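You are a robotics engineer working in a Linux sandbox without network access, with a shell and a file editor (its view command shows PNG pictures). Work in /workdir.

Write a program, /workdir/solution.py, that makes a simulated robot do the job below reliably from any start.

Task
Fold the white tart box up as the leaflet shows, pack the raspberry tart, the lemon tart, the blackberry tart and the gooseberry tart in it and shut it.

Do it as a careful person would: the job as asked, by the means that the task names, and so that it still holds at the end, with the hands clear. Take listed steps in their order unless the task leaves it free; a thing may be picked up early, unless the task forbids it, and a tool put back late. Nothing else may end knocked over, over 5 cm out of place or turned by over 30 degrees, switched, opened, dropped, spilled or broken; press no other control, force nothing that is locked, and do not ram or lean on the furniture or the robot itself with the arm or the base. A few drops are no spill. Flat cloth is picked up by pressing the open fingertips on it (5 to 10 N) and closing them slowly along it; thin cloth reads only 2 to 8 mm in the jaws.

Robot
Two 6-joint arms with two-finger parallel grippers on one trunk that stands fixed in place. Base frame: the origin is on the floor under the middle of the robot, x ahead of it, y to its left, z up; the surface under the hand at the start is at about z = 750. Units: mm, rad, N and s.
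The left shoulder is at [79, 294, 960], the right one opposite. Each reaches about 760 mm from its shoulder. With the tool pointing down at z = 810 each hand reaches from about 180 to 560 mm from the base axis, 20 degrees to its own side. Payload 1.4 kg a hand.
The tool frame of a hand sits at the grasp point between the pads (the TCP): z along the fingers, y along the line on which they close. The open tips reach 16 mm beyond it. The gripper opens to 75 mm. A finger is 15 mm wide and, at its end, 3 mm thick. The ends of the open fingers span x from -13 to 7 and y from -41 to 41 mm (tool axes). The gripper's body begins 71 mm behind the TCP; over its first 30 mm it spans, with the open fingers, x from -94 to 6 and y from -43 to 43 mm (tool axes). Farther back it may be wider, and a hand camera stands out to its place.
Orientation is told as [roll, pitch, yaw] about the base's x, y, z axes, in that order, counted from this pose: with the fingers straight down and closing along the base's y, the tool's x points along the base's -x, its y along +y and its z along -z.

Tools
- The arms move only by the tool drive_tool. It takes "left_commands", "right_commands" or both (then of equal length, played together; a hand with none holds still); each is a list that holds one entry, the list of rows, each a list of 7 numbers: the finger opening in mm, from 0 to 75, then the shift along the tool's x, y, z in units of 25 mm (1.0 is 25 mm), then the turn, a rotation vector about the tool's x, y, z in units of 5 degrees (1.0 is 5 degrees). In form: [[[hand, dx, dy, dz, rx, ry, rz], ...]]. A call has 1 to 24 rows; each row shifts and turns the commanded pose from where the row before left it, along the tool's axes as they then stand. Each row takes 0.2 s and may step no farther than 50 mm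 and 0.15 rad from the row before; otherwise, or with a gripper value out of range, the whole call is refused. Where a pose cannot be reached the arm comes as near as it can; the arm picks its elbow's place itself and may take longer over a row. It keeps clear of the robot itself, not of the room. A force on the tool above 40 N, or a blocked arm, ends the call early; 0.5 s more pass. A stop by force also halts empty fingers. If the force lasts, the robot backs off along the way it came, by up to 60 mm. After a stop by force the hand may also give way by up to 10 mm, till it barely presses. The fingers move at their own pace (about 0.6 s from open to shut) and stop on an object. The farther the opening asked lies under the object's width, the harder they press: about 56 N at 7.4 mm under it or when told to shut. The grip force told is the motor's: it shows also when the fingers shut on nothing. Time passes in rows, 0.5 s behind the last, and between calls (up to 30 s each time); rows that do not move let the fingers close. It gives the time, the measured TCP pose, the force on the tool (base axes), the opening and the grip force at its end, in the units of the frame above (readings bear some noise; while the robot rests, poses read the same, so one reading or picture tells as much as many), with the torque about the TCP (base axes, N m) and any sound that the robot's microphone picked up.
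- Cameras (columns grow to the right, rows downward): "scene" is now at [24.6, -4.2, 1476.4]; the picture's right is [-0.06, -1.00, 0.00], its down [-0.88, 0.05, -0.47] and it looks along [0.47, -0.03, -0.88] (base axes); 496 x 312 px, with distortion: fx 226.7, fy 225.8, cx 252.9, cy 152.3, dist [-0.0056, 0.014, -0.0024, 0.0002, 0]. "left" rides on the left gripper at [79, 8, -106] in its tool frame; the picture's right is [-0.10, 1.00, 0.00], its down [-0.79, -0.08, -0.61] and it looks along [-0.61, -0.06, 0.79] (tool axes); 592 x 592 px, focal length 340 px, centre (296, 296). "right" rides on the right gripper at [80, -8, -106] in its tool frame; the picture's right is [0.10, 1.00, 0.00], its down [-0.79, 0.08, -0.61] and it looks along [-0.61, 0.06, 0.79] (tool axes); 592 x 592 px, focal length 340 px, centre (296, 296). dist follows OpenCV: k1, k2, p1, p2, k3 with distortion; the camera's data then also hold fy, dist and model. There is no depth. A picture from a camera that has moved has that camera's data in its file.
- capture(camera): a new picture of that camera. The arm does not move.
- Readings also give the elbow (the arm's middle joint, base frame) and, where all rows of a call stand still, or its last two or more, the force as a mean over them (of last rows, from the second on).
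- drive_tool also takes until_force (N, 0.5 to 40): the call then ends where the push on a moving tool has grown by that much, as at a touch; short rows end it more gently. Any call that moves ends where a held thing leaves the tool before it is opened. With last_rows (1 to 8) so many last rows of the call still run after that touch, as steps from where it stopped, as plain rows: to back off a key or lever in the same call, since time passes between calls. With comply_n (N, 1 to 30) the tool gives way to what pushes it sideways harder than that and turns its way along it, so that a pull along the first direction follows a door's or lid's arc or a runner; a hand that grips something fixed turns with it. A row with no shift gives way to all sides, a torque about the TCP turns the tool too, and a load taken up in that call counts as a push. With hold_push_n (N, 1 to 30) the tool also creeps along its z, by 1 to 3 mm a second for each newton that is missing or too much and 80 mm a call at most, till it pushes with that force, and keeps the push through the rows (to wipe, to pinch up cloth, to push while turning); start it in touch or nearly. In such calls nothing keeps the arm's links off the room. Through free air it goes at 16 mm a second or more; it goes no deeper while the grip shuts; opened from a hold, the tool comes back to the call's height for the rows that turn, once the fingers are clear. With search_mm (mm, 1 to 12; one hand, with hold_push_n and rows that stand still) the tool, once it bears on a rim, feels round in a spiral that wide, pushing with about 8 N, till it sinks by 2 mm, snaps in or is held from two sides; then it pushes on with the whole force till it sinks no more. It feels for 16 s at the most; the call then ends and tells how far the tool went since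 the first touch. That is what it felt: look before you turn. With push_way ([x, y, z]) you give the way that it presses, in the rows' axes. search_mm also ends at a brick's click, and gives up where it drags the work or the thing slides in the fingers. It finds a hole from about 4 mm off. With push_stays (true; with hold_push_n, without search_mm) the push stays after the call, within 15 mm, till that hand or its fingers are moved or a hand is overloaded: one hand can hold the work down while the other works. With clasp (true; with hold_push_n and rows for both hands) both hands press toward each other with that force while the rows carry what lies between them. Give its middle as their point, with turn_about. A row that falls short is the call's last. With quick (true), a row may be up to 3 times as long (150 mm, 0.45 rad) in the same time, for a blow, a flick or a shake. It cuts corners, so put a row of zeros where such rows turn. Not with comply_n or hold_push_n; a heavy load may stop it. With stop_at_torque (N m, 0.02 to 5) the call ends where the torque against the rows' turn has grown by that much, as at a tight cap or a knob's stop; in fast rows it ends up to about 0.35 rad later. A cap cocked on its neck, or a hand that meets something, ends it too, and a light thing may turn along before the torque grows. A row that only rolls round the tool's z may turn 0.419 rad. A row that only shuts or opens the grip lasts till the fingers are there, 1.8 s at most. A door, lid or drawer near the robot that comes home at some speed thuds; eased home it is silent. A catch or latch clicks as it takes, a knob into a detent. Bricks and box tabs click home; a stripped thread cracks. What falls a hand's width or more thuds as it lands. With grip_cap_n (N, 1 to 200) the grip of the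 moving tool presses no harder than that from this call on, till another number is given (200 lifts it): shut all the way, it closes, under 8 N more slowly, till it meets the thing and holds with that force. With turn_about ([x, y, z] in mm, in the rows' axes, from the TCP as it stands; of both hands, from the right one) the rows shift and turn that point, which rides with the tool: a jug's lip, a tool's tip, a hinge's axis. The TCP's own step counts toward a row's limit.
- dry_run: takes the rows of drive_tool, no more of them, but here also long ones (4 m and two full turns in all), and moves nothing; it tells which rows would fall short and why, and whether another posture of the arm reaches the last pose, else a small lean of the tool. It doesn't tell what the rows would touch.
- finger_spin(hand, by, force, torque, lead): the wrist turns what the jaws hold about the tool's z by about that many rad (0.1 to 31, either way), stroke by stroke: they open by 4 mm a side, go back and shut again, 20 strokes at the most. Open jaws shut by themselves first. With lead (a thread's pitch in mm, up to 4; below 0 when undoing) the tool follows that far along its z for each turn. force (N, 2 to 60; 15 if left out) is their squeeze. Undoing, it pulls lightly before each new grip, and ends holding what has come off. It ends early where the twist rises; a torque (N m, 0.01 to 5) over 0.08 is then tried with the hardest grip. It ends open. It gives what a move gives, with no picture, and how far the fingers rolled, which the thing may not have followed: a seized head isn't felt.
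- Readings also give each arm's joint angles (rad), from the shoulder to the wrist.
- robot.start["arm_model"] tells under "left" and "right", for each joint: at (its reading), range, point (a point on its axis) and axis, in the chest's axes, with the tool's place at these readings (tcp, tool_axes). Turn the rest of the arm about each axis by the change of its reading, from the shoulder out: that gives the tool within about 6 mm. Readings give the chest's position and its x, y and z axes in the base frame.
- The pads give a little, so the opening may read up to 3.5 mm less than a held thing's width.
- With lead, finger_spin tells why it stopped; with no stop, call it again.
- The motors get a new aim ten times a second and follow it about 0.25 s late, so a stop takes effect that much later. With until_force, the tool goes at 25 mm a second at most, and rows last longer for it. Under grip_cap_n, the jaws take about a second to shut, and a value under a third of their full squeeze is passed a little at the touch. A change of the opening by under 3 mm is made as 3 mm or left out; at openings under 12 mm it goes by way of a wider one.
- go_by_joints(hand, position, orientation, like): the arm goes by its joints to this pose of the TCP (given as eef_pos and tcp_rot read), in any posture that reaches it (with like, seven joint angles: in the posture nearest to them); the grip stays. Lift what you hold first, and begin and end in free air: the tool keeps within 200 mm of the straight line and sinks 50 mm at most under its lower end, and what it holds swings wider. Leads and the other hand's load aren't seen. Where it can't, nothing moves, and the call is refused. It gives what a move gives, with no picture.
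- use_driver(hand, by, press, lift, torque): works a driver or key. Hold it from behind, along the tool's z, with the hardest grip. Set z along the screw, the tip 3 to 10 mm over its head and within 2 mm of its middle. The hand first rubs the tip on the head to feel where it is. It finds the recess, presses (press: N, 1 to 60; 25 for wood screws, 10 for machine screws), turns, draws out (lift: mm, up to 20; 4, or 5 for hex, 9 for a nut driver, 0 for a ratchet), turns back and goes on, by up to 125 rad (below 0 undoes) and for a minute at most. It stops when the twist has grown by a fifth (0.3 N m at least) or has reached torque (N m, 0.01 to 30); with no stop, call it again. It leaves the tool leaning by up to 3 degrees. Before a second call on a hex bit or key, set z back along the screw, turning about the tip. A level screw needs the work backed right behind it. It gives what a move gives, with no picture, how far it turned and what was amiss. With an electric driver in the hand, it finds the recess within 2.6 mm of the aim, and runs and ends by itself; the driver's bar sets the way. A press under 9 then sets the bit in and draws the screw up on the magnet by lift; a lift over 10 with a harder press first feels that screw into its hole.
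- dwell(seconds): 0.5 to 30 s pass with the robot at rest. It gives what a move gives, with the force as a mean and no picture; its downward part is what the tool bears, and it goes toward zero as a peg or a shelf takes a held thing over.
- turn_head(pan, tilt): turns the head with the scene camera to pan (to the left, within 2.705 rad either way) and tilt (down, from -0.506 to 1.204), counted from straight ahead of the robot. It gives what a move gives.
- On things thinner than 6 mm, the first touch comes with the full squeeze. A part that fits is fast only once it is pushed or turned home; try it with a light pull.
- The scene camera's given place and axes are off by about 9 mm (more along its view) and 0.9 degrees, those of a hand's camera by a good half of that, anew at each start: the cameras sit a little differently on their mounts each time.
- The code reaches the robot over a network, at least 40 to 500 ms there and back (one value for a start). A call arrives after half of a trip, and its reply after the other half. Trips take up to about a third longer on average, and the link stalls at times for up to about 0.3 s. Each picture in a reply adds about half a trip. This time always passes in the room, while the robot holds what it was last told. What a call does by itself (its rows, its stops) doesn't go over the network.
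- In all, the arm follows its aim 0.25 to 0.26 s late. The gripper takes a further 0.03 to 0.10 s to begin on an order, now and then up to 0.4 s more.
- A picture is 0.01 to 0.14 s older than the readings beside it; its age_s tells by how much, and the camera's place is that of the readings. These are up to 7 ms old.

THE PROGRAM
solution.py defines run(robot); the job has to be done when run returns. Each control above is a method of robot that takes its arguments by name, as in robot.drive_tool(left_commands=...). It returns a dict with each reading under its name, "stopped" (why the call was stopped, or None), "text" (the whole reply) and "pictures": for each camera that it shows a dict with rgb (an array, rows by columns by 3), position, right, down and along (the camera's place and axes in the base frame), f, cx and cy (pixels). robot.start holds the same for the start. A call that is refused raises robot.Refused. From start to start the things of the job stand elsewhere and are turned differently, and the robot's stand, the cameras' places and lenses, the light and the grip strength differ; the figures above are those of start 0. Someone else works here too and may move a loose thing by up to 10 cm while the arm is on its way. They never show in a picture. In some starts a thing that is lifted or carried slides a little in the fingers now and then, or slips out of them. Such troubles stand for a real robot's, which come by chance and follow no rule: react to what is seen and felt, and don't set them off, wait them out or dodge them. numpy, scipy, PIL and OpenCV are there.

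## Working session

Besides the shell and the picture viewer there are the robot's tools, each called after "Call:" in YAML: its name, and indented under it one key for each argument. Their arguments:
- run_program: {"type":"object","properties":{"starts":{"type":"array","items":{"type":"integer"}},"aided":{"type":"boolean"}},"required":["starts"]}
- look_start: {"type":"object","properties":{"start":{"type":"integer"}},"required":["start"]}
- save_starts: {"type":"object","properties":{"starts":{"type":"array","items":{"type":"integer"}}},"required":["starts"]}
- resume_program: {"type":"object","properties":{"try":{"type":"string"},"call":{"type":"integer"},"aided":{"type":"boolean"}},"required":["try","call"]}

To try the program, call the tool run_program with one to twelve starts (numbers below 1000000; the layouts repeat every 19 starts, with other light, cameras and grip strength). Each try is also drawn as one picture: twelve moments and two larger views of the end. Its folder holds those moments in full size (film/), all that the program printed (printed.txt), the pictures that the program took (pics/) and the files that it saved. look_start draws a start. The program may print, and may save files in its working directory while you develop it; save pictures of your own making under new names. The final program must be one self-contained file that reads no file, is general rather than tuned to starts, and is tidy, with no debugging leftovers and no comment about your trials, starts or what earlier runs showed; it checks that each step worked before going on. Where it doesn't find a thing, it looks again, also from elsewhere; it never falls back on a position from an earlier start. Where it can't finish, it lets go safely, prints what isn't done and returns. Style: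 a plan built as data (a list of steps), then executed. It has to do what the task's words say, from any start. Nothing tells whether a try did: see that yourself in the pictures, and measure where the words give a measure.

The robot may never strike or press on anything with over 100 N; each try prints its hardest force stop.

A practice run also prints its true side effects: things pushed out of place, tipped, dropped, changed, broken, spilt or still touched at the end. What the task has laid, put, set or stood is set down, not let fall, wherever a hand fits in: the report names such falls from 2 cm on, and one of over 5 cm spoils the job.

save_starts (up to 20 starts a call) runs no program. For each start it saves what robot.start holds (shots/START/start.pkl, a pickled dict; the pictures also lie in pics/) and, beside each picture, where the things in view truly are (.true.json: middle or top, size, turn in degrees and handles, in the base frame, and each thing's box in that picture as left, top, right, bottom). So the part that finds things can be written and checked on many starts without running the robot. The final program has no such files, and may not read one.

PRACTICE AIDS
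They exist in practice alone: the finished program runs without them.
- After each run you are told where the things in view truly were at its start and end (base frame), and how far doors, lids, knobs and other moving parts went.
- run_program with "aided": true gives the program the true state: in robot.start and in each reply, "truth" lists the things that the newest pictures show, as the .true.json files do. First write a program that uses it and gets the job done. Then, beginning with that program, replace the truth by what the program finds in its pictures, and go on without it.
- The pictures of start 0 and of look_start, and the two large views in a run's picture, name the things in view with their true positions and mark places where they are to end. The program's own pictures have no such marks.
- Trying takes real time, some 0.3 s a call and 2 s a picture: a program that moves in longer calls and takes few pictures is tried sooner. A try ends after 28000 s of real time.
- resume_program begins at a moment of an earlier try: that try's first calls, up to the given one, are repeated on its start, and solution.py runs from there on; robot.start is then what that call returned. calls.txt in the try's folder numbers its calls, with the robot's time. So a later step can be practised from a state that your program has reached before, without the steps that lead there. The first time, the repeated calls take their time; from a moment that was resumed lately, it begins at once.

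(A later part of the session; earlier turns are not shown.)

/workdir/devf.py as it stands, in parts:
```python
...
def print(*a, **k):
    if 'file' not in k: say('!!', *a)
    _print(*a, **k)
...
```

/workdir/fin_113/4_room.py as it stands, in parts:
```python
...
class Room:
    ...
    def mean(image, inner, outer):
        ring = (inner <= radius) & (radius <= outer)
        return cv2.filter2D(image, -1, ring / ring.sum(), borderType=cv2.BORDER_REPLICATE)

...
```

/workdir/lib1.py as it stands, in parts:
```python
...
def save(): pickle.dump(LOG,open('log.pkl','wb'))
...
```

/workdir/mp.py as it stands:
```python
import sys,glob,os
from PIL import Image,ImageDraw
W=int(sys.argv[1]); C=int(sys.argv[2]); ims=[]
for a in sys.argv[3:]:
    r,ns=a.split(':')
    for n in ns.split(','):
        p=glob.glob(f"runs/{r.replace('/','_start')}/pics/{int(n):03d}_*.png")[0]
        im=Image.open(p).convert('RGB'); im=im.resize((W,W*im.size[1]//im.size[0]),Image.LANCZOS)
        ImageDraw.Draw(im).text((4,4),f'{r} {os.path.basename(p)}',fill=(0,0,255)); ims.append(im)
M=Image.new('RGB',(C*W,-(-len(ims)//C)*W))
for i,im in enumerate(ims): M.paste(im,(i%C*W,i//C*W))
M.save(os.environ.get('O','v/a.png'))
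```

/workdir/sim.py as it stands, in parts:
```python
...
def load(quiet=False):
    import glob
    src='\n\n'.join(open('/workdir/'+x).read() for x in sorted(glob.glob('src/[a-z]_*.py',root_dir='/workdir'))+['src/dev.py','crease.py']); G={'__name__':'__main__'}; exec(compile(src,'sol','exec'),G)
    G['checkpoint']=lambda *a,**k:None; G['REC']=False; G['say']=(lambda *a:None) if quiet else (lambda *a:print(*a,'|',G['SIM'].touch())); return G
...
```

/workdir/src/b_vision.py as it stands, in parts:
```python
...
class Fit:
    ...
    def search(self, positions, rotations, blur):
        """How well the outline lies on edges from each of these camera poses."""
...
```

View /workdir/v/a.png

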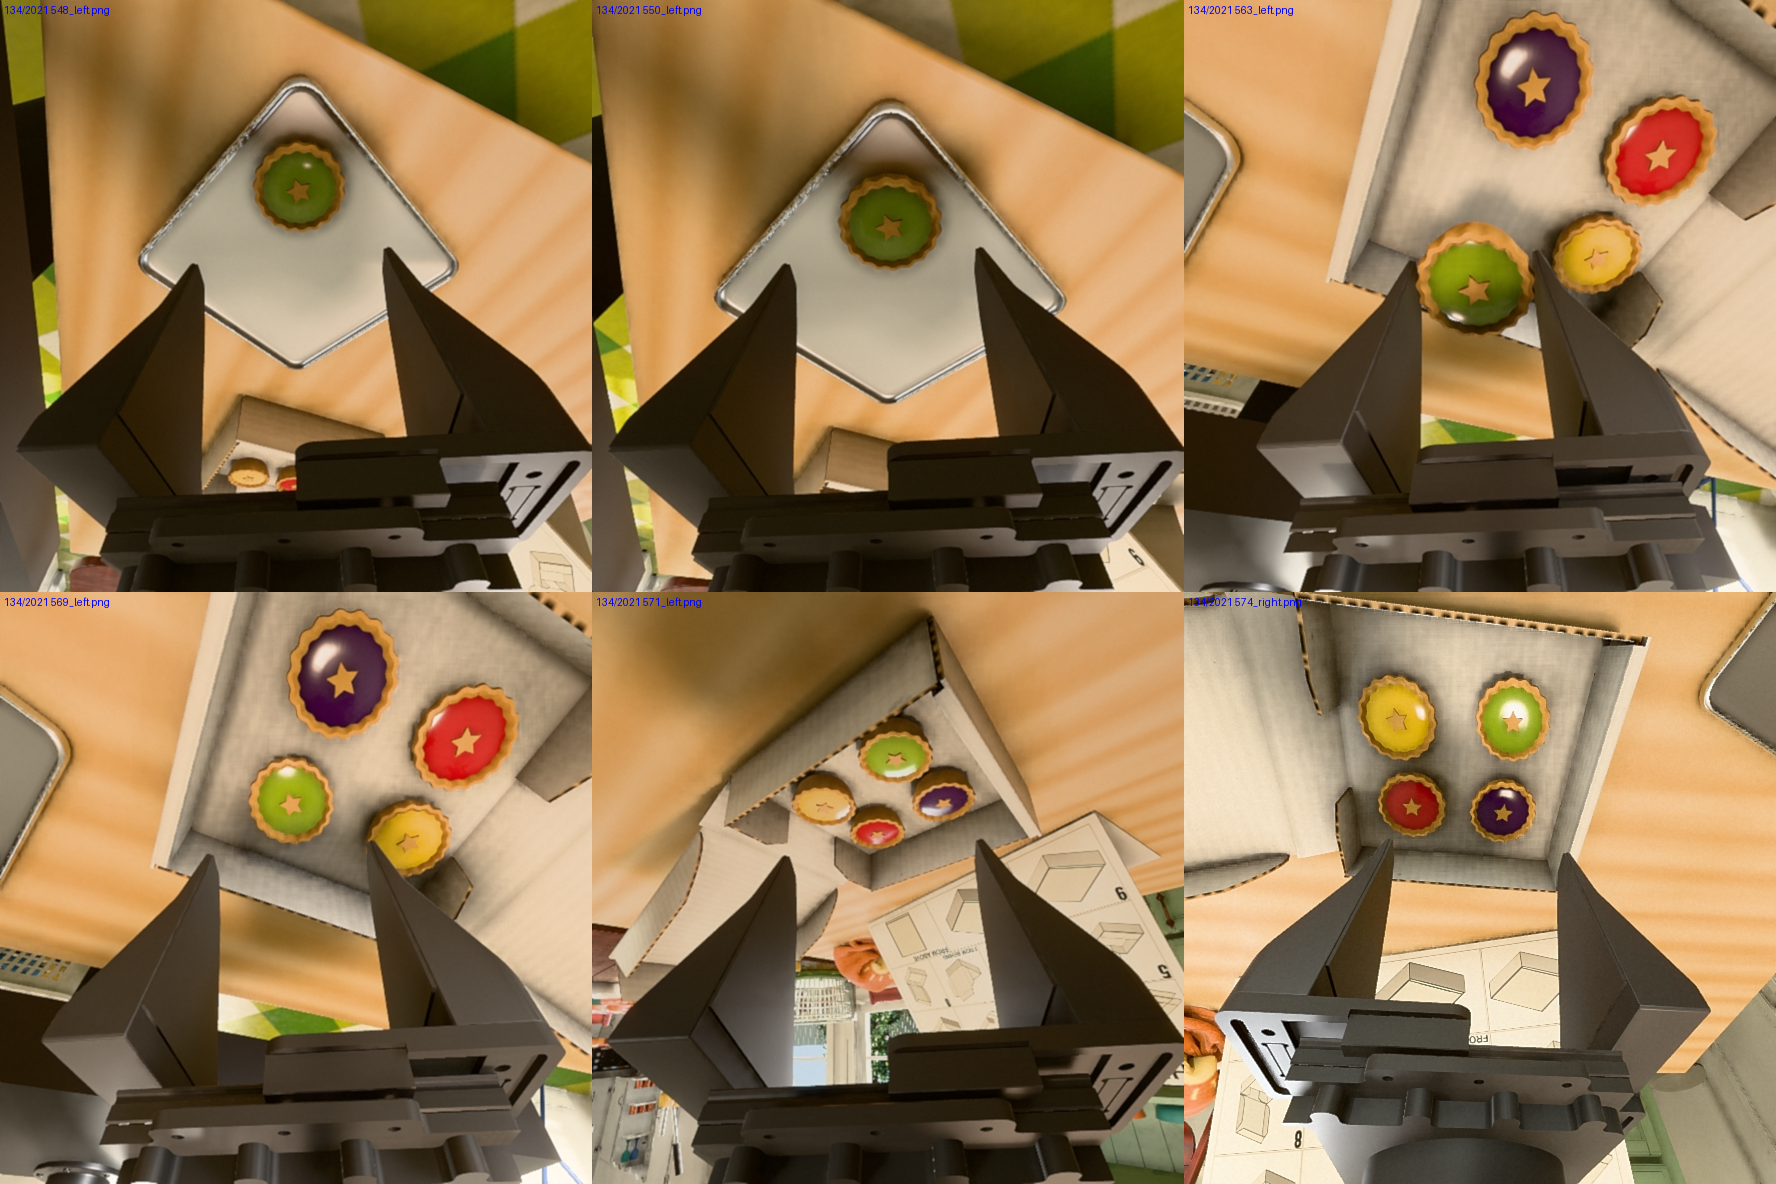

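View /workdir/v/b.png

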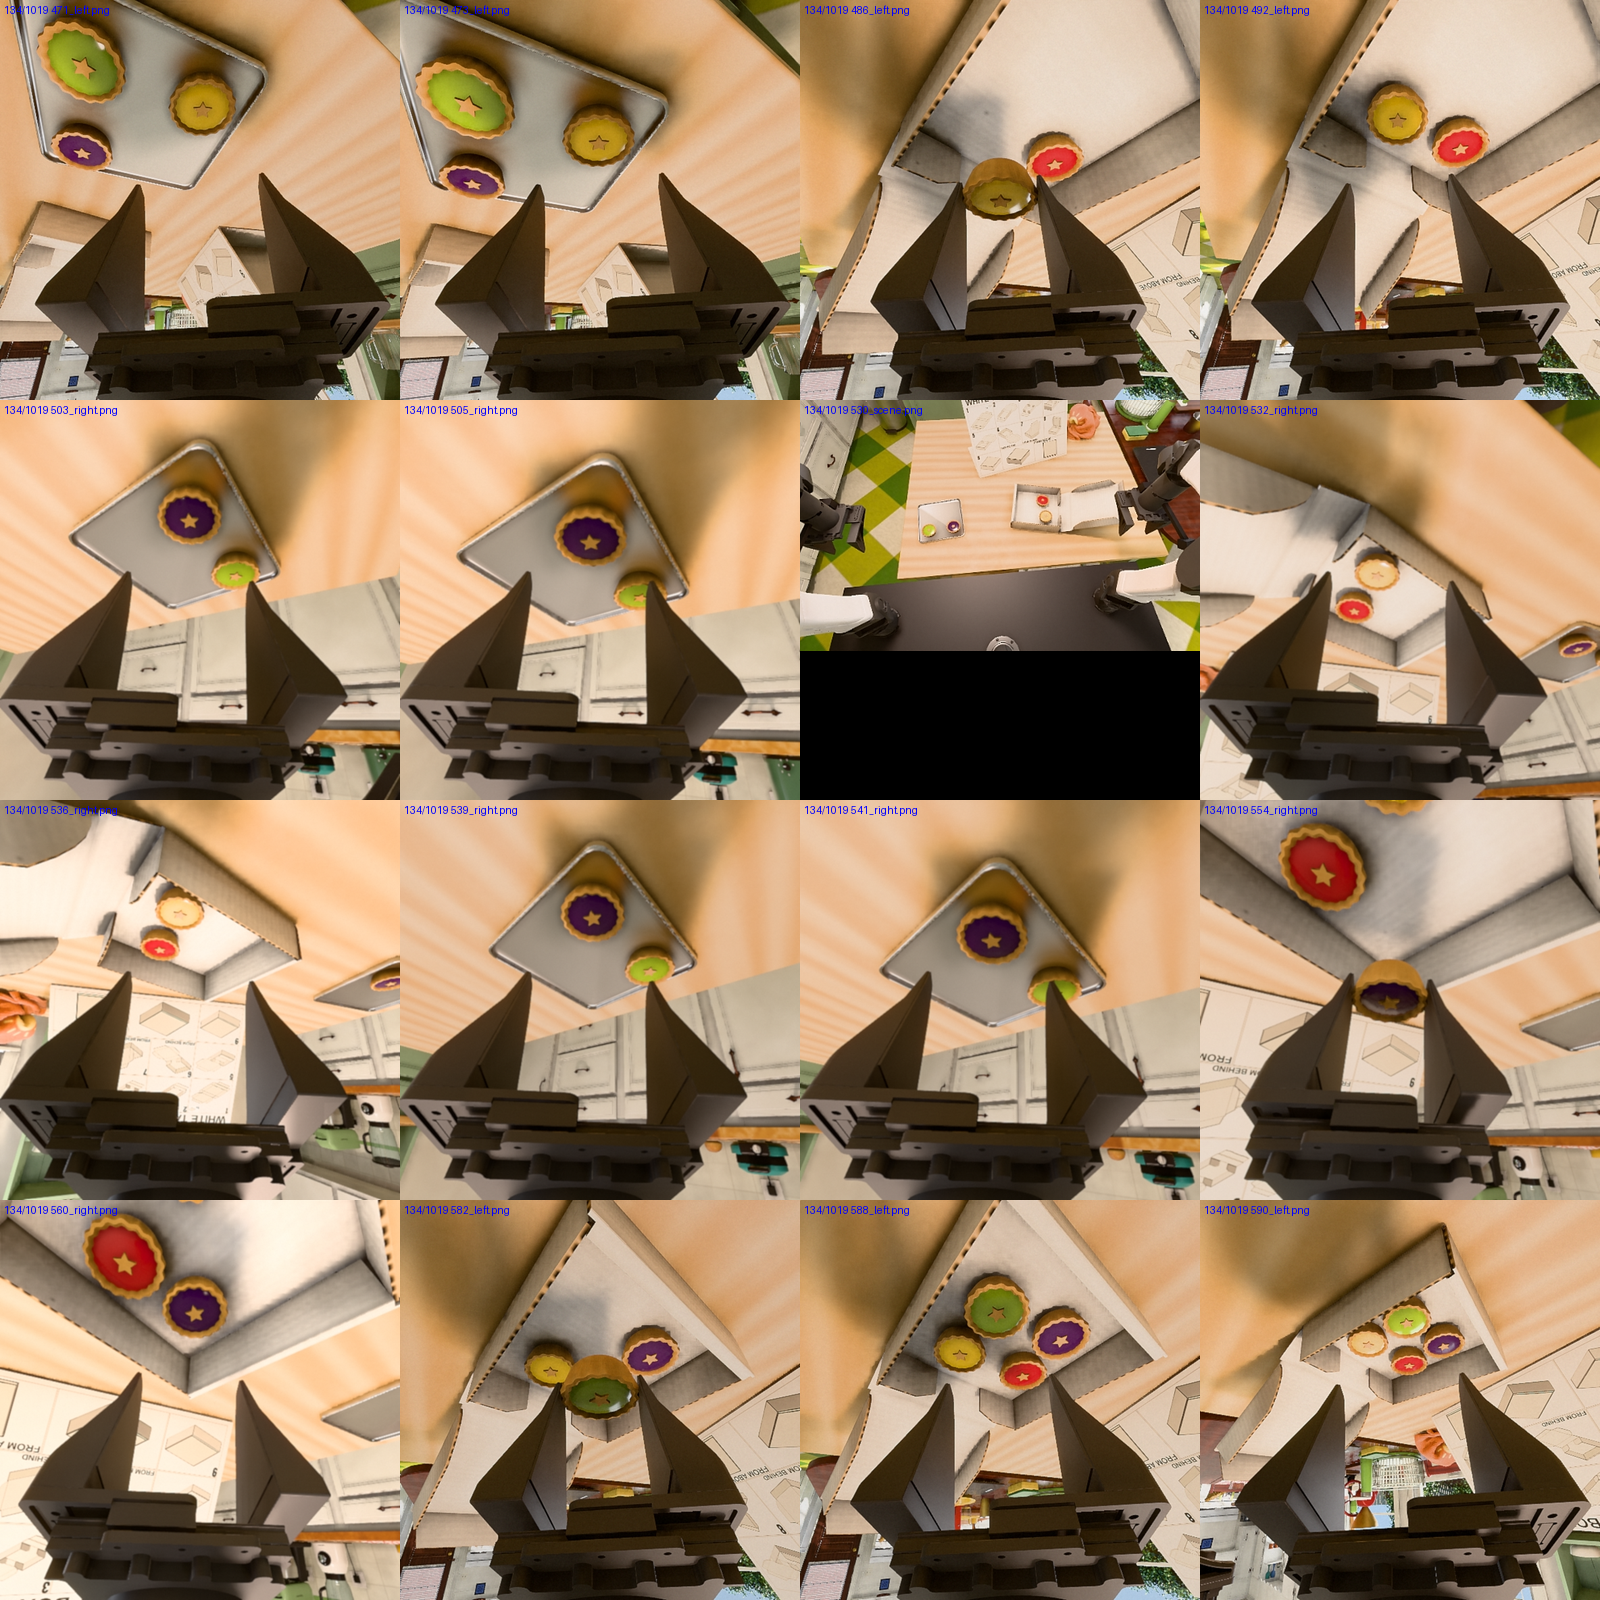

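```bash
cd /workdir && cat > grips.py <<'E'
import sys,glob,pickle,re,numpy as np
for d in sorted(sum((glob.glob(f'runs/{r}_*') for r in sys.argv[1:]),[])):
    try: f=open(d+'/rec.pkl','rb')
    except: continue
    R=[]
    while True:
        try: o=pickle.load(f)
        except EOFError: break
        if 'r' in o and o['control']!='capture': R.append(o)
    out=[]
    for i in range(4,len(R)-3):
        if [x['control'] for x in R[i:i+3]]==['dwell']*3 and R[i-1]['control']!='dwell':
            r=R[i]['r']; h=min(('left','right'),key=lambda h:r[h+'_width'])
            J=R[i-2]['control']=='go_by_joints'
            if R[i-1]['control']=='go_by_joints': continue
            s=h[0]+':'
            if J:
                s+='[r'+re.search(r'row (\d+)',R[i-3]['r']['stopped'])[1]+' '+' '.join(f"{x['r'][h+'_width']:.1f}/{x['r'][h+'_gripper_force']:.1f}" for x in R[i-3:i-1])+']'
            s+=f"{r[h+'_width']:.1f}/{np.mean([x['r'][h+'_gripper_force'] for x in R[i-1:i+3]]):.1f}"
            ws=[x['r'][h+'_width'] for x in R[i:i+12]]
            if min(ws)<r[h+'_width']-.5: s+=f">{min(ws):.1f}"
            out.append(s)
    print(d[5:].replace('_start','/'),' '.join(out))
E
python3 grips.py 130 131 132; cat runs/134_start2021/pics/563_left.json | head -c 600
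```

```text
130/100 l:46.5/2.2 l:[r5 46.5/2.7 46.5/2.3]46.5/2.6 r:[r5 46.5/2.5 46.5/1.9]46.5/2.5 l:[r5 46.5/1.6 46.5/2.6]46.5/2.6
130/101 r:47.4/1.6 r:47.4/1.6 r:47.4/1.5 r:47.4/1.7
130/104 l:47.5/2.1 l:47.4/1.3 l:47.5/1.8 l:47.4/2.0
130/105 l:[r5 46.4/2.4 46.4/2.7]46.4/2.5 l:47.5/1.9 l:[r5 46.4/2.6 46.5/2.7]46.5/2.7 l:47.5/1.7
130/106 r:[r4 46.0/2.7 46.0/3.4]46.0/3.1 r:48.3/1.7 r:[r6 46.7/3.0 46.7/2.9]46.7/2.8 r:48.3/2.0
130/108 l:[r5 46.2/2.7 46.2/2.9]46.2/3.0 l:47.5/2.4 l:[r5 46.2/2.6 46.4/3.3]46.4/3.1 l:47.5/2.7
130/109 r:[r6 46.8/3.2 46.8/2.9]46.8/2.6 r:48.4/1.9 l:[r6 46.8/1.2 46.8/1.9]46.8/1.4 r:47.6/2.1
130/111 l:47.2/1.6 l:47.2/1.6 l:[r4 46.5/1.7 46.5/1.5]46.5/2.0 l:46.5/1.8 l:46.5/1.8 l:46.5/1.5 l:[r7 46.2/2.8 46.2/3.0]46.2/2.4 l:46.2/2.4 l:47.2/1.7 l:47.2/1.8
130/112 l:[r6 46.6/2.1 46.6/2.5]46.6/2.7 l:47.3/2.5 l:47.5/1.8 l:48.1/1.8>47.3 l:47.5/2.0
130/95 r:[r6 47.9/14.5 45.6/2.3]45.6/2.4 l:47.4/1.6 l:47.4/1.6 l:[r6 46.6/2.2 46.6/1.7]46.6/2.2
130/96 r:[r5 46.5/2.5 46.5/2.2]46.5/2.1 l:47.5/1.6 r:47.5/1.9 l:48.0/2.1
130/99 l:47.5/2.6 l:48.3/2.0 l:47.5/2.1 l:48.3/2.3
131/102 r:47.5/1.8 l:[r1 47.2/1.8 47.2/1.3]47.2/1.7 l:47.5/1.7 r:47.5/1.6 l:[r8 46.8/0.8 47.1/2.2]47.1/2.1
131/103 l:[r4 46.5/1.5 46.5/2.6]46.5/2.4 l:48.0/1.8 l:[r7 47.2/2.6 47.2/2.9]47.2/2.1 l:[r5 46.6/3.1 46.6/2.7]46.6/2.5
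131/107 l:[r6 47.1/3.3 47.1/3.0]47.1/2.9 l:47.6/2.4 l:[r5 46.3/2.8 46.4/2.4]46.3/2.8 l:47.6/2.5
131/110 
131/111 l:[r4 46.5/0.4 46.9/0.4]46.9/0.5
131/113 l:[r7 47.0/2.5 47.0/2.5]47.0/2.4 r:[r5 46.6/2.9 46.7/2.9]46.7/3.0 l:48.2/2.9>47.3 r:47.3/2.2
131/114 r:[r8 47.3/1.1 47.3/0.3]47.3/0.5 l:[r5 46.4/2.4 46.4/2.2]46.4/2.5 l:48.0/1.7 l:47.5/1.7
131/115 r:[r10 49.0/4.4 47.9/2.8]47.9/1.7 l:47.5/1.8 r:48.2/1.9 l:47.5/2.1
131/119 l:[r7 46.5/0.4 46.8/0.6]46.8/1.0 l:[r8 47.2/1.4 47.2/1.6]47.2/1.6 l:47.5/1.5 l:47.5/1.7
131/130 l:[r6 47.1/2.4 47.1/1.4]47.1/1.9 l:[r4 46.4/1.4 46.4/2.1]46.4/1.8 l:[r8 46.7/1.7 46.7/2.2]46.7/1.9 l:[r5 46.4/2.3 46.4/1.8]46.4/2.1
131/97 l:47.6/2.5 l:48.1/1.8 l:47.6/1.7 l:47.6/2.1
131/98 l:[r5 46.5/1.7 46.5/2.0]46.5/1.8 l:[r5 46.2/2.2 46.2/2.3]46.2/2.4 l:47.6/1.8 l:[r7 47.2/2.2 47.2/1.7]47.2/2.0
132/132 r:[r6 47.3/2.6 47.3/2.7]47.3/2.2 r:47.6/2.3 l:48.3/2.5>47.6 r:[r5 46.6/2.6 46.6/2.5]46.6/2.3
132/133 r:[r8 46.8/2.2 46.8/2.2]46.8/2.4 l:47.5/2.2 l:48.0/1.6 l:47.6/1.6
132/135 l:47.5/1.8 l:[r5 46.3/3.2 46.3/2.5]46.3/2.3 l:[r5 46.6/2.0 46.6/2.8]46.6/2.7 l:[r5 46.3/2.5 46.3/1.8]46.3/2.6
132/137 l:47.4/1.7 l:[r5 46.4/1.6 46.6/2.3]46.6/2.0 l:[r5 46.4/2.3 46.4/2.4]46.4/2.2 l:47.4/1.8
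132/139 r:47.5/2.6 r:[r7 45.6/4.6 45.4/4.0]45.4/4.1 r:[r7 47.0/2.2 47.0/2.3]47.0/2.7 r:47.8/2.2
132/141 l:47.4/1.5 l:47.4/1.6 l:47.4/1.9 l:47.4/1.8
132/143 l:[r8 46.8/3.9 47.1/1.0]46.9/1.1 l:47.6/2.0 l:[r5 46.2/2.1 46.4/3.0]46.4/2.5 l:[r5 46.6/2.6 46.6/2.2]46.6/2.2
132/145 r:46.2/2.4 r:[r5 46.8/2.3 46.8/2.6]46.8/2.2 l:[r5 46.6/2.9 46.4/3.0]46.4/2.8 r:48.2/1.8 l:[r6 47.0/1.7 47.0/1.9]47.0/1.9
132/147 r:50.9/1.6>46.6 r:[r5 46.3/2.0 46.3/1.3]46.3/1.6 r:[r7 46.3/2.9 46.3/2.8]46.3/3.1 l:47.5/2.2 r:[r6 46.8/1.7 46.8/1.6]46.8/2.0
132/148 r:47.7/1.9 r:47.2/2.0 r:47.7/1.9 r:[r5 46.2/2.5 46.2/2.3]46.2/2.4
132/149 l:[r5 45.6/1.8 45.6/2.6]45.6/3.1 l:[r5 46.2/2.5 46.2/2.9]46.2/2.8 l:47.4/1.9 l:[r5 46.5/2.9 46.5/2.5]46.5/2.4
132/150 l:[r5 46.8/2.8 46.8/2.8]46.8/2.6 l:[r6 46.5/2.7 46.5/3.6]46.6/3.2 l:48.1/2.3 l:47.6/2.1
{"position": [461.4, -41.3, 951.2], "right": [0.3755, -0.9267, -0.0205], "down": [-0.7147, -0.3035, 0.6301], "along": [-0.5901, -0.2218, -0.7763], "f": 339.9, "cx": 296.0, "cy": 296.0, "age_s": 0.049}
```

```bash
cd /workdir && python3 - <<'E'
import glob
from PIL import Image,ImageDraw
L=[('2021',510),('2021',563),('2021',483),('2021',535),('1019',452),('1019',486),('1019',582),('1019',554)]
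M=Image.new('RGB',(4*440,2*400))
for i,(s,n) in enumerate(L):
    p=glob.glob(f'runs/134_start{s}/pics/{n}_*.png')[0]
    im=Image.open(p).convert('RGB').crop((186,190,406,390)).resize((440,400),Image.LANCZOS)
    d=ImageDraw.Draw(im); d.text((4,4),f'{s} {p[-13:]}',fill=(0,0,255))
    for x in range(0,440,20): d.line((x,390,x,400),fill=(255,0,0))
    M.paste(im,(i%4*440,i//4*400))
M.save('v/a.png')
E
```

```text
(no output)
```

View /workdir/v/a.png

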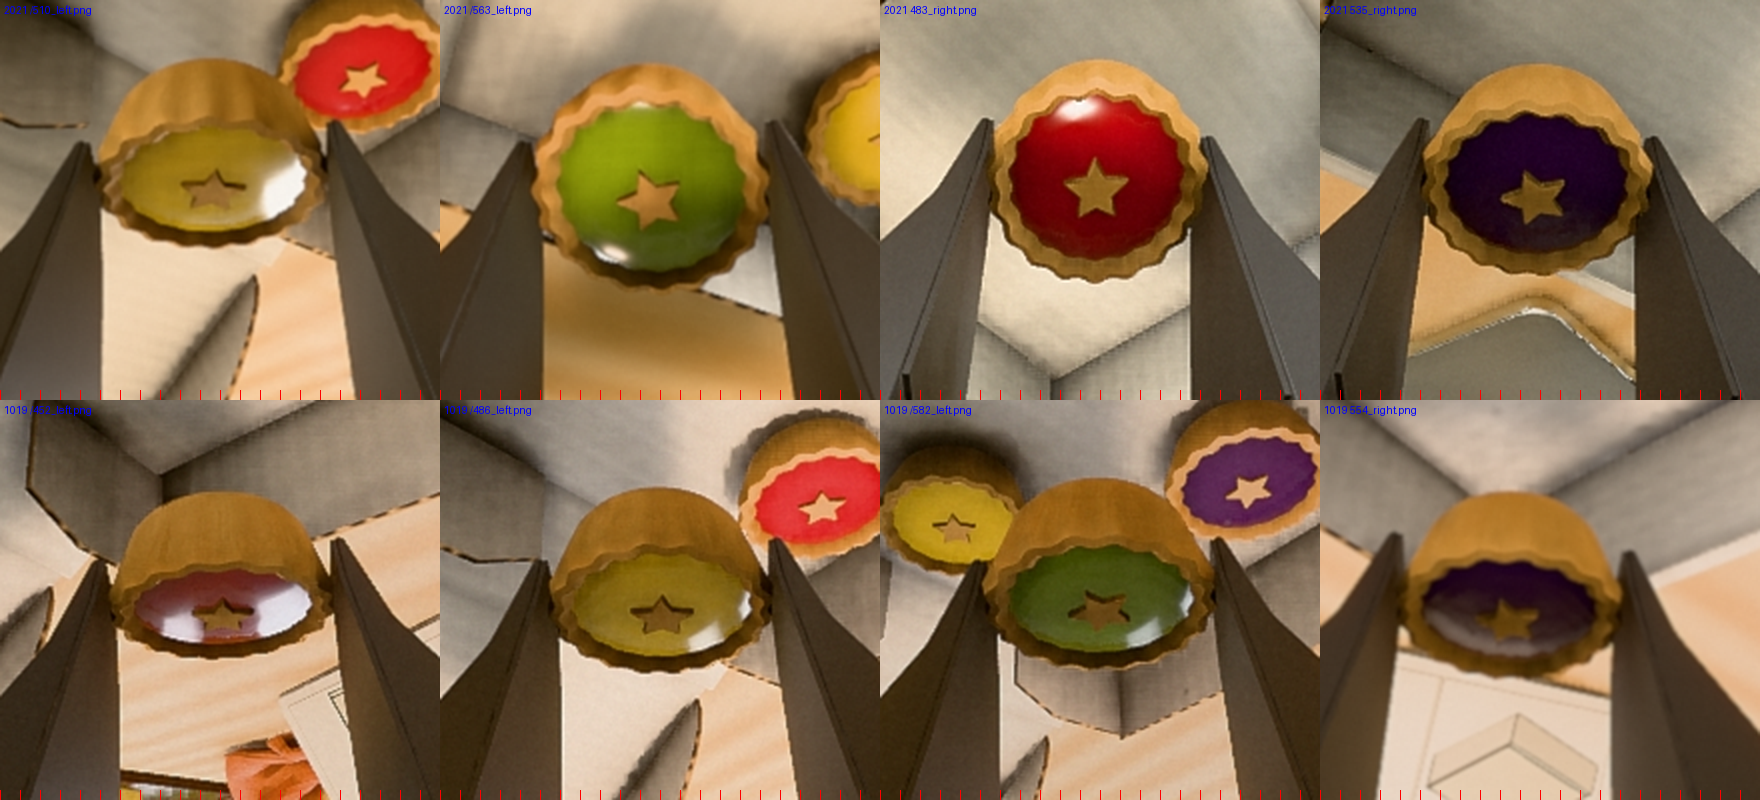

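```bash
cd /workdir && python3 - <<'E'
import pickle
def load(d):
    f=open(f'runs/{d}/rec.pkl','rb');R=[]
    while True:
        try:o=pickle.load(f)
        except EOFError:break
        R.append(o)
    return R
R=load('128_start58')
seen=set()
for o in R:
    if 'r' in o:
        for t in o['r'].get('truth',[]):
            if t['name'].endswith(' tart'):
                k=(t['name'],str(t.get('size')),tuple(t.keys()))
                if k not in seen: seen.add(k); print(o['n'],t)
for d,a,b in (('128_start58',529,533),('128_start58',566,570),('130_start95',0,0)):
    R=load(d)
    if not a:
        a=[o['n'] for o in R if 'r' in o and o['r'].get('stopped') and 'left the tool' in o['r']['stopped'] and abs(o['r']['right_width']-47.9)<.1][0]-1;b=a+6
    for o in R:
        if 'r' in o and a<=o['n']<=b:
            r=o['r'];print(d,o['n'],o['control'],r['t'],[(r[h+'_width'],r[h+'_gripper_force']) for h in('left','right')],(r['stopped'] or '')[:40])
    if d=='130_start95': print([o['r']['text'] for o in R if 'r' in o and o['n']==a+1][0][:1500])
E
python3 grips.py 129 | cut -c1-220; grep -n "lemon\|w4[0-9]" runs/129_start76/log.txt | cut -c1-90 | sed -n 1,5p; ls runs | grep -c .; nproc
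```

```text
1 {'name': 'raspberry tart', 'centre': [450.0, 44.0, 763.0], 'size': [53.0, 53.0, 19.0], 'yaw': 65.0, 'tilt': 0, 'foot_top_z': [754.0, 773.0]}
1 {'name': 'lemon tart', 'centre': [486.0, 122.0, 763.0], 'size': [53.0, 53.0, 19.0], 'yaw': 65.0, 'tilt': 0, 'foot_top_z': [754.0, 773.0]}
1 {'name': 'blackberry tart', 'centre': [372.0, 80.0, 763.0], 'size': [53.0, 53.0, 19.0], 'yaw': 65.0, 'tilt': 0, 'foot_top_z': [754.0, 773.0]}
1 {'name': 'gooseberry tart', 'centre': [408.0, 158.0, 763.0], 'size': [53.0, 53.0, 19.0], 'yaw': 65.0, 'tilt': 0, 'foot_top_z': [754.0, 773.0]}
128_start58 529 drive_tool 1528.6 [(75.0, 0.0), (68.9, 0.1)] 
128_start58 530 drive_tool 1533.2 [(75.0, 0.0), (43.0, 1.6)] stopped in row 12 (right hand): the held
128_start58 531 go_by_joints 1534.2 [(75.0, 0.1), (43.0, 1.2)] 
128_start58 532 drive_tool 1535.7 [(75.0, 0.2), (42.8, 0.7)] 
128_start58 533 drive_tool 1537.5 [(75.0, 0.1), (59.8, 0.0)] 
128_start58 566 drive_tool 1616.2 [(69.1, 0.1), (75.0, 0.0)] 
128_start58 567 drive_tool 1619.1 [(41.6, 2.2), (75.0, 0.1)] stopped in row 4 (left hand): the held t
128_start58 568 go_by_joints 1620.2 [(41.6, 2.1), (75.0, 0.1)] 
128_start58 569 drive_tool 1623.2 [(41.6, 2.0), (75.0, 0.1)] 
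128_start58 570 drive_tool 1625.0 [(41.6, 2.2), (75.0, 0.1)] 
130_start95 423 drive_tool 1276.7 [(75.0, 0.1), (68.8, 0.0)] 
130_start95 424 drive_tool 1280.2 [(75.0, 0.0), (47.9, 14.5)] stopped in row 6 (right hand): the held 
130_start95 425 go_by_joints 1281.3 [(75.0, 0.1), (45.6, 2.3)] 
130_start95 426 drive_tool 1283.9 [(75.0, 0.1), (45.6, 2.7)] 
130_start95 427 dwell 1285.2 [(75.0, 0.1), (45.6, 2.1)] 
130_start95 428 dwell 1286.5 [(75.0, 0.0), (45.6, 2.5)] 
130_start95 429 dwell 1287.9 [(75.0, 0.1), (45.6, 2.2)] 
t: 1280.2
left_eef_pos: [227.8, 398.3, 945.7]
left_tcp_rot: [-0.009, 0.005, -0.004]
left_contact_force: [0.8, -0.5, -0.6]
left_mean force: [0.21, -0.3, -0.13]
left_ft_torque: [0.02, 0.02, -0.02]
left_width: 75.0
left_gripper_force: 0.0
left_joint angles: [-0.44, -0.131, 0.0, 2.084, 1.196, 1.566, -0.442]
left_elbow: [46.9, 294.1, 1222.0]
right_eef_pos: [339.4, 204.3, 783.6]
right_tcp_rot: [-0.061, -0.389, 1.726]
right_contact_force: [-0.4, -0.9, -0.1]
right_mean force: [-0.01, 0.32, 2.66]
right_ft_torque: [0.01, 0.01, -0.03]
right_width: 47.9
right_gripper_force: 14.5
right_joint angles: [1.054, 1.314, 0.0, 0.511, 0.969, 1.382, -0.627]
right_elbow: [195.9, -60.1, 1027.0]
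right joints allow a turn about the tool's z of: [0.175, -1.396]
chest position: [-0.1, 0.2, 960.0]
chest axes: [[1.0, 0.0, 0.0], [0.0, 1.0, 0.0], [0.0, 0.0, 1.0]]
head pan, tilt: [-0.098, 1.1]
stopped in row 6 (right hand): the held thing left the tool; the commanded pose is now the measured one
129/58 
129/60 
129/62 
129/74 
129/76 
129/78 
129/83 
129/84 
129/86 
129/88 
129/91 
129/94 
79: #86 r g[-96,0,17] e[-3,-1,0] w45.0 G6 F[-6,-3,13] B[467,-163,-17] NS36
91: #98 r g[-115,-22,76] e[0,2,-1] w49.9 G0 F[1,0,-3] B[472,-169,-17] NS45
136: #138 r g[95,0,18] e[3,5,0] w44.9 G6 F[2,0,16] B[370,-157,-18] FS39 NBe-14 NFe-14 NS87
181: #173 r g[-89,0,83] e[3,2,0] w40.0 G0 F[0,0,-2] B[398,-254,1] FBe-20 FFe-19 FS89 NBe-1
190: #180 r g[100,120,89] e[0,4,2] w49.9 G0 F[-7,-3,0] B[398,-254,1] FBe-20 FFe-19 FS89 NB
253
2
```

```bash
cd /workdir && sed -n 1595,1690p solution.py; sed -n 845,895p solution.py
```

```text
# ---------------------------------------------------------------- getting ready


def find_tarts(rig, view):
    """Finds the baking sheet and the tarts that are not packed yet in the head's picture."""
    discs = [disc for disc in find_discs(view, np.array([420, 0]), 450, TABLE + RIM, 0.26)
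             if rig.room.depth[rig.room.cells(disc.middle)] > -20]

    def tarts_round(middle):
        near = [disc for disc in discs if np.linalg.norm(disc.middle - middle) < 85]
        return sum(max((likeness(disc, name) for disc in near), default=0) for name in FILLINGS)

    if rig.sheet is None:
        if not discs:
            raise Trouble("there are no tarts to be seen")
        middles = [(one.middle + other.middle) / 2 for one, other in product(discs, discs)]
        rig.sheet, rig.tarts = rig.room.find_sheet(view, Frame(*max(middles, key=tarts_round)[:2], 0)), {}
    seen = name_tarts(discs, rig.haunts())
    rig.tarts |= {name: middle for name, middle in seen.items() if name not in rig.packed}
    rig.sort_things()


def find_things(rig):
    """Finds the flat blank, the table and the tarts."""
    rig.park(*HANDS)
    for pan, swing in ((-0.1, 60), (-0.35, 180), (0.15, 180)):
        rig.call("turn_head", pan=pan, tilt=1.1)
        rig.room = rig.eye = rig.sheet = None
        with suppress(Trouble):
            find_tarts(rig, rig.survey(reach=260, swing=swing))
            if len(rig.tarts) == len(FILLINGS):
                return
    raise Trouble("the blank and the four tarts are not all to be seen")


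def viewpoints(rig, hand):
    """Six poses, all turned differently, from which a hand's camera sees the flat blank."""
    chance, foot = np.random.default_rng(1 + rig.attempt), rig.box.local(rig.arms[hand].chain.points[0])
    for spin in np.linspace(-80, 80, 6):
        options = []
        for x, y, lean, pitch, roll, slant, far in chance.uniform((-70, -170, 0, -10, -20, 17, 190),
                                                                 (70, 150, 25, 15, 20, 40, 320), (60, 7)):
            facing = np.degrees(np.arctan2(y - foot[1], x - foot[0]))
            rotation = attitude(facing, lean) @ DOWN @ about(EZ, spin) @ about(EX, roll) @ attitude(0, pitch)
            tip = np.array([x, y, 0]) - rotation @ (far * np.array([-sin(slant), 0, cos(slant)]) + CAMERA)
            if tip[2] > 55:
                options.append(Option(hand, far / 100, [Pose(tip, rotation, 75)]))
        worths = np.minimum(rig.comfort([rig.box], options, 35)[0], 30) - [option.cost for option in options]
        yield options[worths.argmax()].poses[0]


def see_blank(view, box, shape):
    """Fits the flat blank in a picture whose camera may lean by some degrees more than it is read."""
    (eye, axes), fits = view.pose, []
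    for lean, way in [(0, 0), *product([4], (0, 180, 60, 240, 120, 300))]:
        view.pose, view.spread = (eye, about((cos(way), sin(way), 0), lean) @ axes), np.repeat([0.05, 12.0], 3)
        fit = align(view, box, shape, 70, 14)
        view.pose, view.spread = fit.pose, np.repeat([0.1, 30.0], 3)
        fits.append(Fit(view, fit.box, shape, [0.01] * 3).refine(6, 4, 2, 2))
        if fits[-1].share > 0.93 and fits[-1].length > 300:
            break
    return max(fits, key=Fit.support)


def calibrate(rig):
    """Learns where the hands and cameras truly are, from pictures of the flat blank."""
    rig.eye = None
    rig.survey()
    guess = rig.box
    for hand in HANDS[::-1]:
        arm, pictures = rig.arms[hand], []
        arm.sightings, tints = [], []
        for pose in viewpoints(rig, hand):
            rig.travel(hand, pose)
            view = rig.view(hand)
            pictures.append(view.rgb)
            fit = see_blank(view, guess, rig.shape)
            if fit.share > 0.75 and fit.length > 250:
                arm.add_sighting(arm.joints(rig.reply), fit)
                tints.append((view.wood, view.white))
        pixels = find_finger_tips(pictures)
        arm.tips = None if pixels is None else ((view.focal, view.centre), pixels, rig.width(hand))
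        rig.park(hand)
        if len(arm.sightings) < 3:
            raise Trouble(f"the {hand} hand has seen too little of the blank")
        rig.tints[hand] = np.median(tints, 0)
    view = rig.survey()
    if rig.box.distance(guess) > 8:
        raise Trouble("the blank has moved")
    rig.box = fit_errors(list(rig.arms.values()), guess)
    view.spread = np.repeat([0.02, 12.0], 3)
    rig.eye = Fit(view, rig.box, rig.shape, [0.01] * 3).refine(30, 20, 12, 7, 4, 4).pose
    find_tarts(rig, rig.survey(reach=10, swing=2))


# ---------------------------------------------------------------- the sides
        gaps, cells = np.full(balls.shape[:-1], 200.0), self.cells(balls)
        for chart, top in self.obstacles:
            gaps = np.minimum(gaps, np.hypot(chart[cells], np.maximum(balls[..., 2] - top, 0)) - balls[..., 3])
        return gaps.min(-1)


# Each filling's green and blue against red, counted from the white card's, and its darkness; how far they may vary.
FILLINGS = {"raspberry": ((-0.9, -1.0, 0), (0.17, 0.15, 0.15)),
            "lemon": ((-0.16, -0.8, -0.05), (0.055, 0.3, 0.15)),
            "blackberry": ((-0.47, -0.28, 0.45), (0.14, 0.14, 0.2)),
            "gooseberry": ((0.06, -0.85, 0.05), (0.055, 0.25, 0.2))}
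Disc = namedtuple("Disc", "roundness middle tint")


def find_discs(view, centre, reach, height, least):
    """Things of a tart's size at this height that are at least so round, by the edges of their filling and rim."""
    points, offsets = plan_grid(centre, reach + 40, 1.0, height), plan_grid((0, 0), 28, 1.0, 0) @ [1, 1j, 0]
    (image, edges), seen = lay_out(view, points), view.shows(points)
    rings = np.interp(abs(offsets), (18.5, 20.7, 22.5, 24, 26, 28), (0, 1, 0, 0, 0.7, 0))
    roundness = match(edges, rings * np.exp(2j * np.angle(offsets)))
    roundness *= seen & (np.linalg.norm(points[..., :2] - centre[:2], axis=-1) < reach)
    light, discs = image.max(2), []
    while len(discs) < 20 and roundness.max() > least:
        middle = points[peak(roundness)]
        radius = np.linalg.norm(points - middle, axis=-1)
        filling, ground = seen & (radius < 16), (29 < radius) & (radius < 38)
        tint = np.maximum(view.at(view.tint, view.project(points[filling])) - view.white, -1.1).mean(0)
        darkness = np.clip(1.2 * (np.median(light[ground]) - light[filling].mean()), -0.1, 0.6)
        discs.append(Disc(roundness.max(), middle, np.r_[tint, darkness]))
        roundness[radius < 45] = 0
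    return discs


def likeness(disc, name):
    """How much a spot looks like this tart, whose colour may be faded by glare; above zero it may be it."""
    tint, spread = np.array(FILLINGS[name])
    shares = np.linspace(0.3, 1, 8)
    faded = tint * np.c_[shares, shares, np.sqrt(shares)]
    misses = np.linalg.norm((disc.tint - faded) / spread, axis=1) + 1.5 * (1 - shares)
    return min(disc.roundness, 0.42) - 0.1 - 0.06 * misses.min()


def name_tarts(discs, haunts):
    """Shares the tarts' names out among the spots by their colour and by where they may be; gives their middles."""
    worths = np.zeros((len(FILLINGS), len(discs) + len(FILLINGS)))
    for (i, name), (k, disc) in product(enumerate(FILLINGS), enumerate(discs)):
        moved = min(np.linalg.norm((disc.middle - place)[:2]) for place in haunts[name])
        worths[i, k] = likeness(disc, name) - np.interp(moved, (65, 130, 220), (0, 0.13, 0.35))
    return {name: discs[k].middle for name, k in zip(FILLINGS, linear_sum_assignment(-worths)[1]) if k < len(discs)}
```

```bash
cd /workdir && cat > rect.py <<'E'
import sys,glob,json,cv2,numpy as np
def top(path,pts,z=773,R=40,S=4):
    j=json.load(open(path[:-4]+'.json')); im=cv2.imread(path)
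    eye=np.array(j['position']); A=np.array([j['right'],j['down'],j['along']])
    out=[]
    for u,v in pts:
        d=A.T@np.array([(u-j['cx'])/j['f'],(v-j['cy'])/j['f'],1]); c=eye+d*(z-eye[2])/d[2]
        g=np.arange(-R,R,1/S); ex=A[0]*[1,1,0]; ex/=np.linalg.norm(ex); ey=np.cross(ex,[0,0,1])
        P=c+g[None,:,None]*ex+g[:,None,None]*ey; Q=(P-eye)@A.T
        o=cv2.remap(im,(Q[...,0]/Q[...,2]*j['f']+j['cx']).astype('f'),(Q[...,1]/Q[...,2]*j['f']+j['cy']).astype('f'),cv2.INTER_CUBIC)
        cv2.circle(o,(R*S,R*S),int(26.5*S),(255,0,0),1); cv2.putText(o,path[-31:-4].replace('/pics',''),(2,14),0,.45,(255,0,0),1); out.append(o)
    return out
P=lambda s,n:glob.glob(f'runs/134_start{s}/pics/{n}_*.png')[0]
T=top(P(2021,550),[(298,222)])+top(P(2021,569),[(291,207),(343,82),(465,145)])+top(P(2021,574),[(329,126),(213,124),(228,213),(319,219)])
T+=top(P(1019,473),[(294,205)])+top(P(1019,492),[(293,172),(385,215)])+top(P(1019,588),[(237,222)])
cv2.imwrite('v/a.png',np.vstack([np.hstack(T[i:i+4]) for i in range(0,12,4)]))
E
python3 rect.py; ls runs/128_start58/pics | grep png | tail -32 | tr '\n' ' '; O=v/b.png python3 mp.py 500 3 134/1019:593,599,601,608 134/2021:550,569
```

```text
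564_left.png 573_left.png 576_scene.png 578_right.png 581_right.png 583_right.png 593_scene.png 595_right.png 597_scene.png 599_right.png 602_right.png 604_right.png 609_scene.png 611_right.png 613_scene.png 615_right.png 618_left.png 620_left.png 629_left.png 635_left.png 637_scene.png 639_right.png 642_left.png 644_left.png 651_left.png 657_left.png 659_left.png 663_right.png 694_scene.png 696_right.png 703_scene.png 706_left.png 
```

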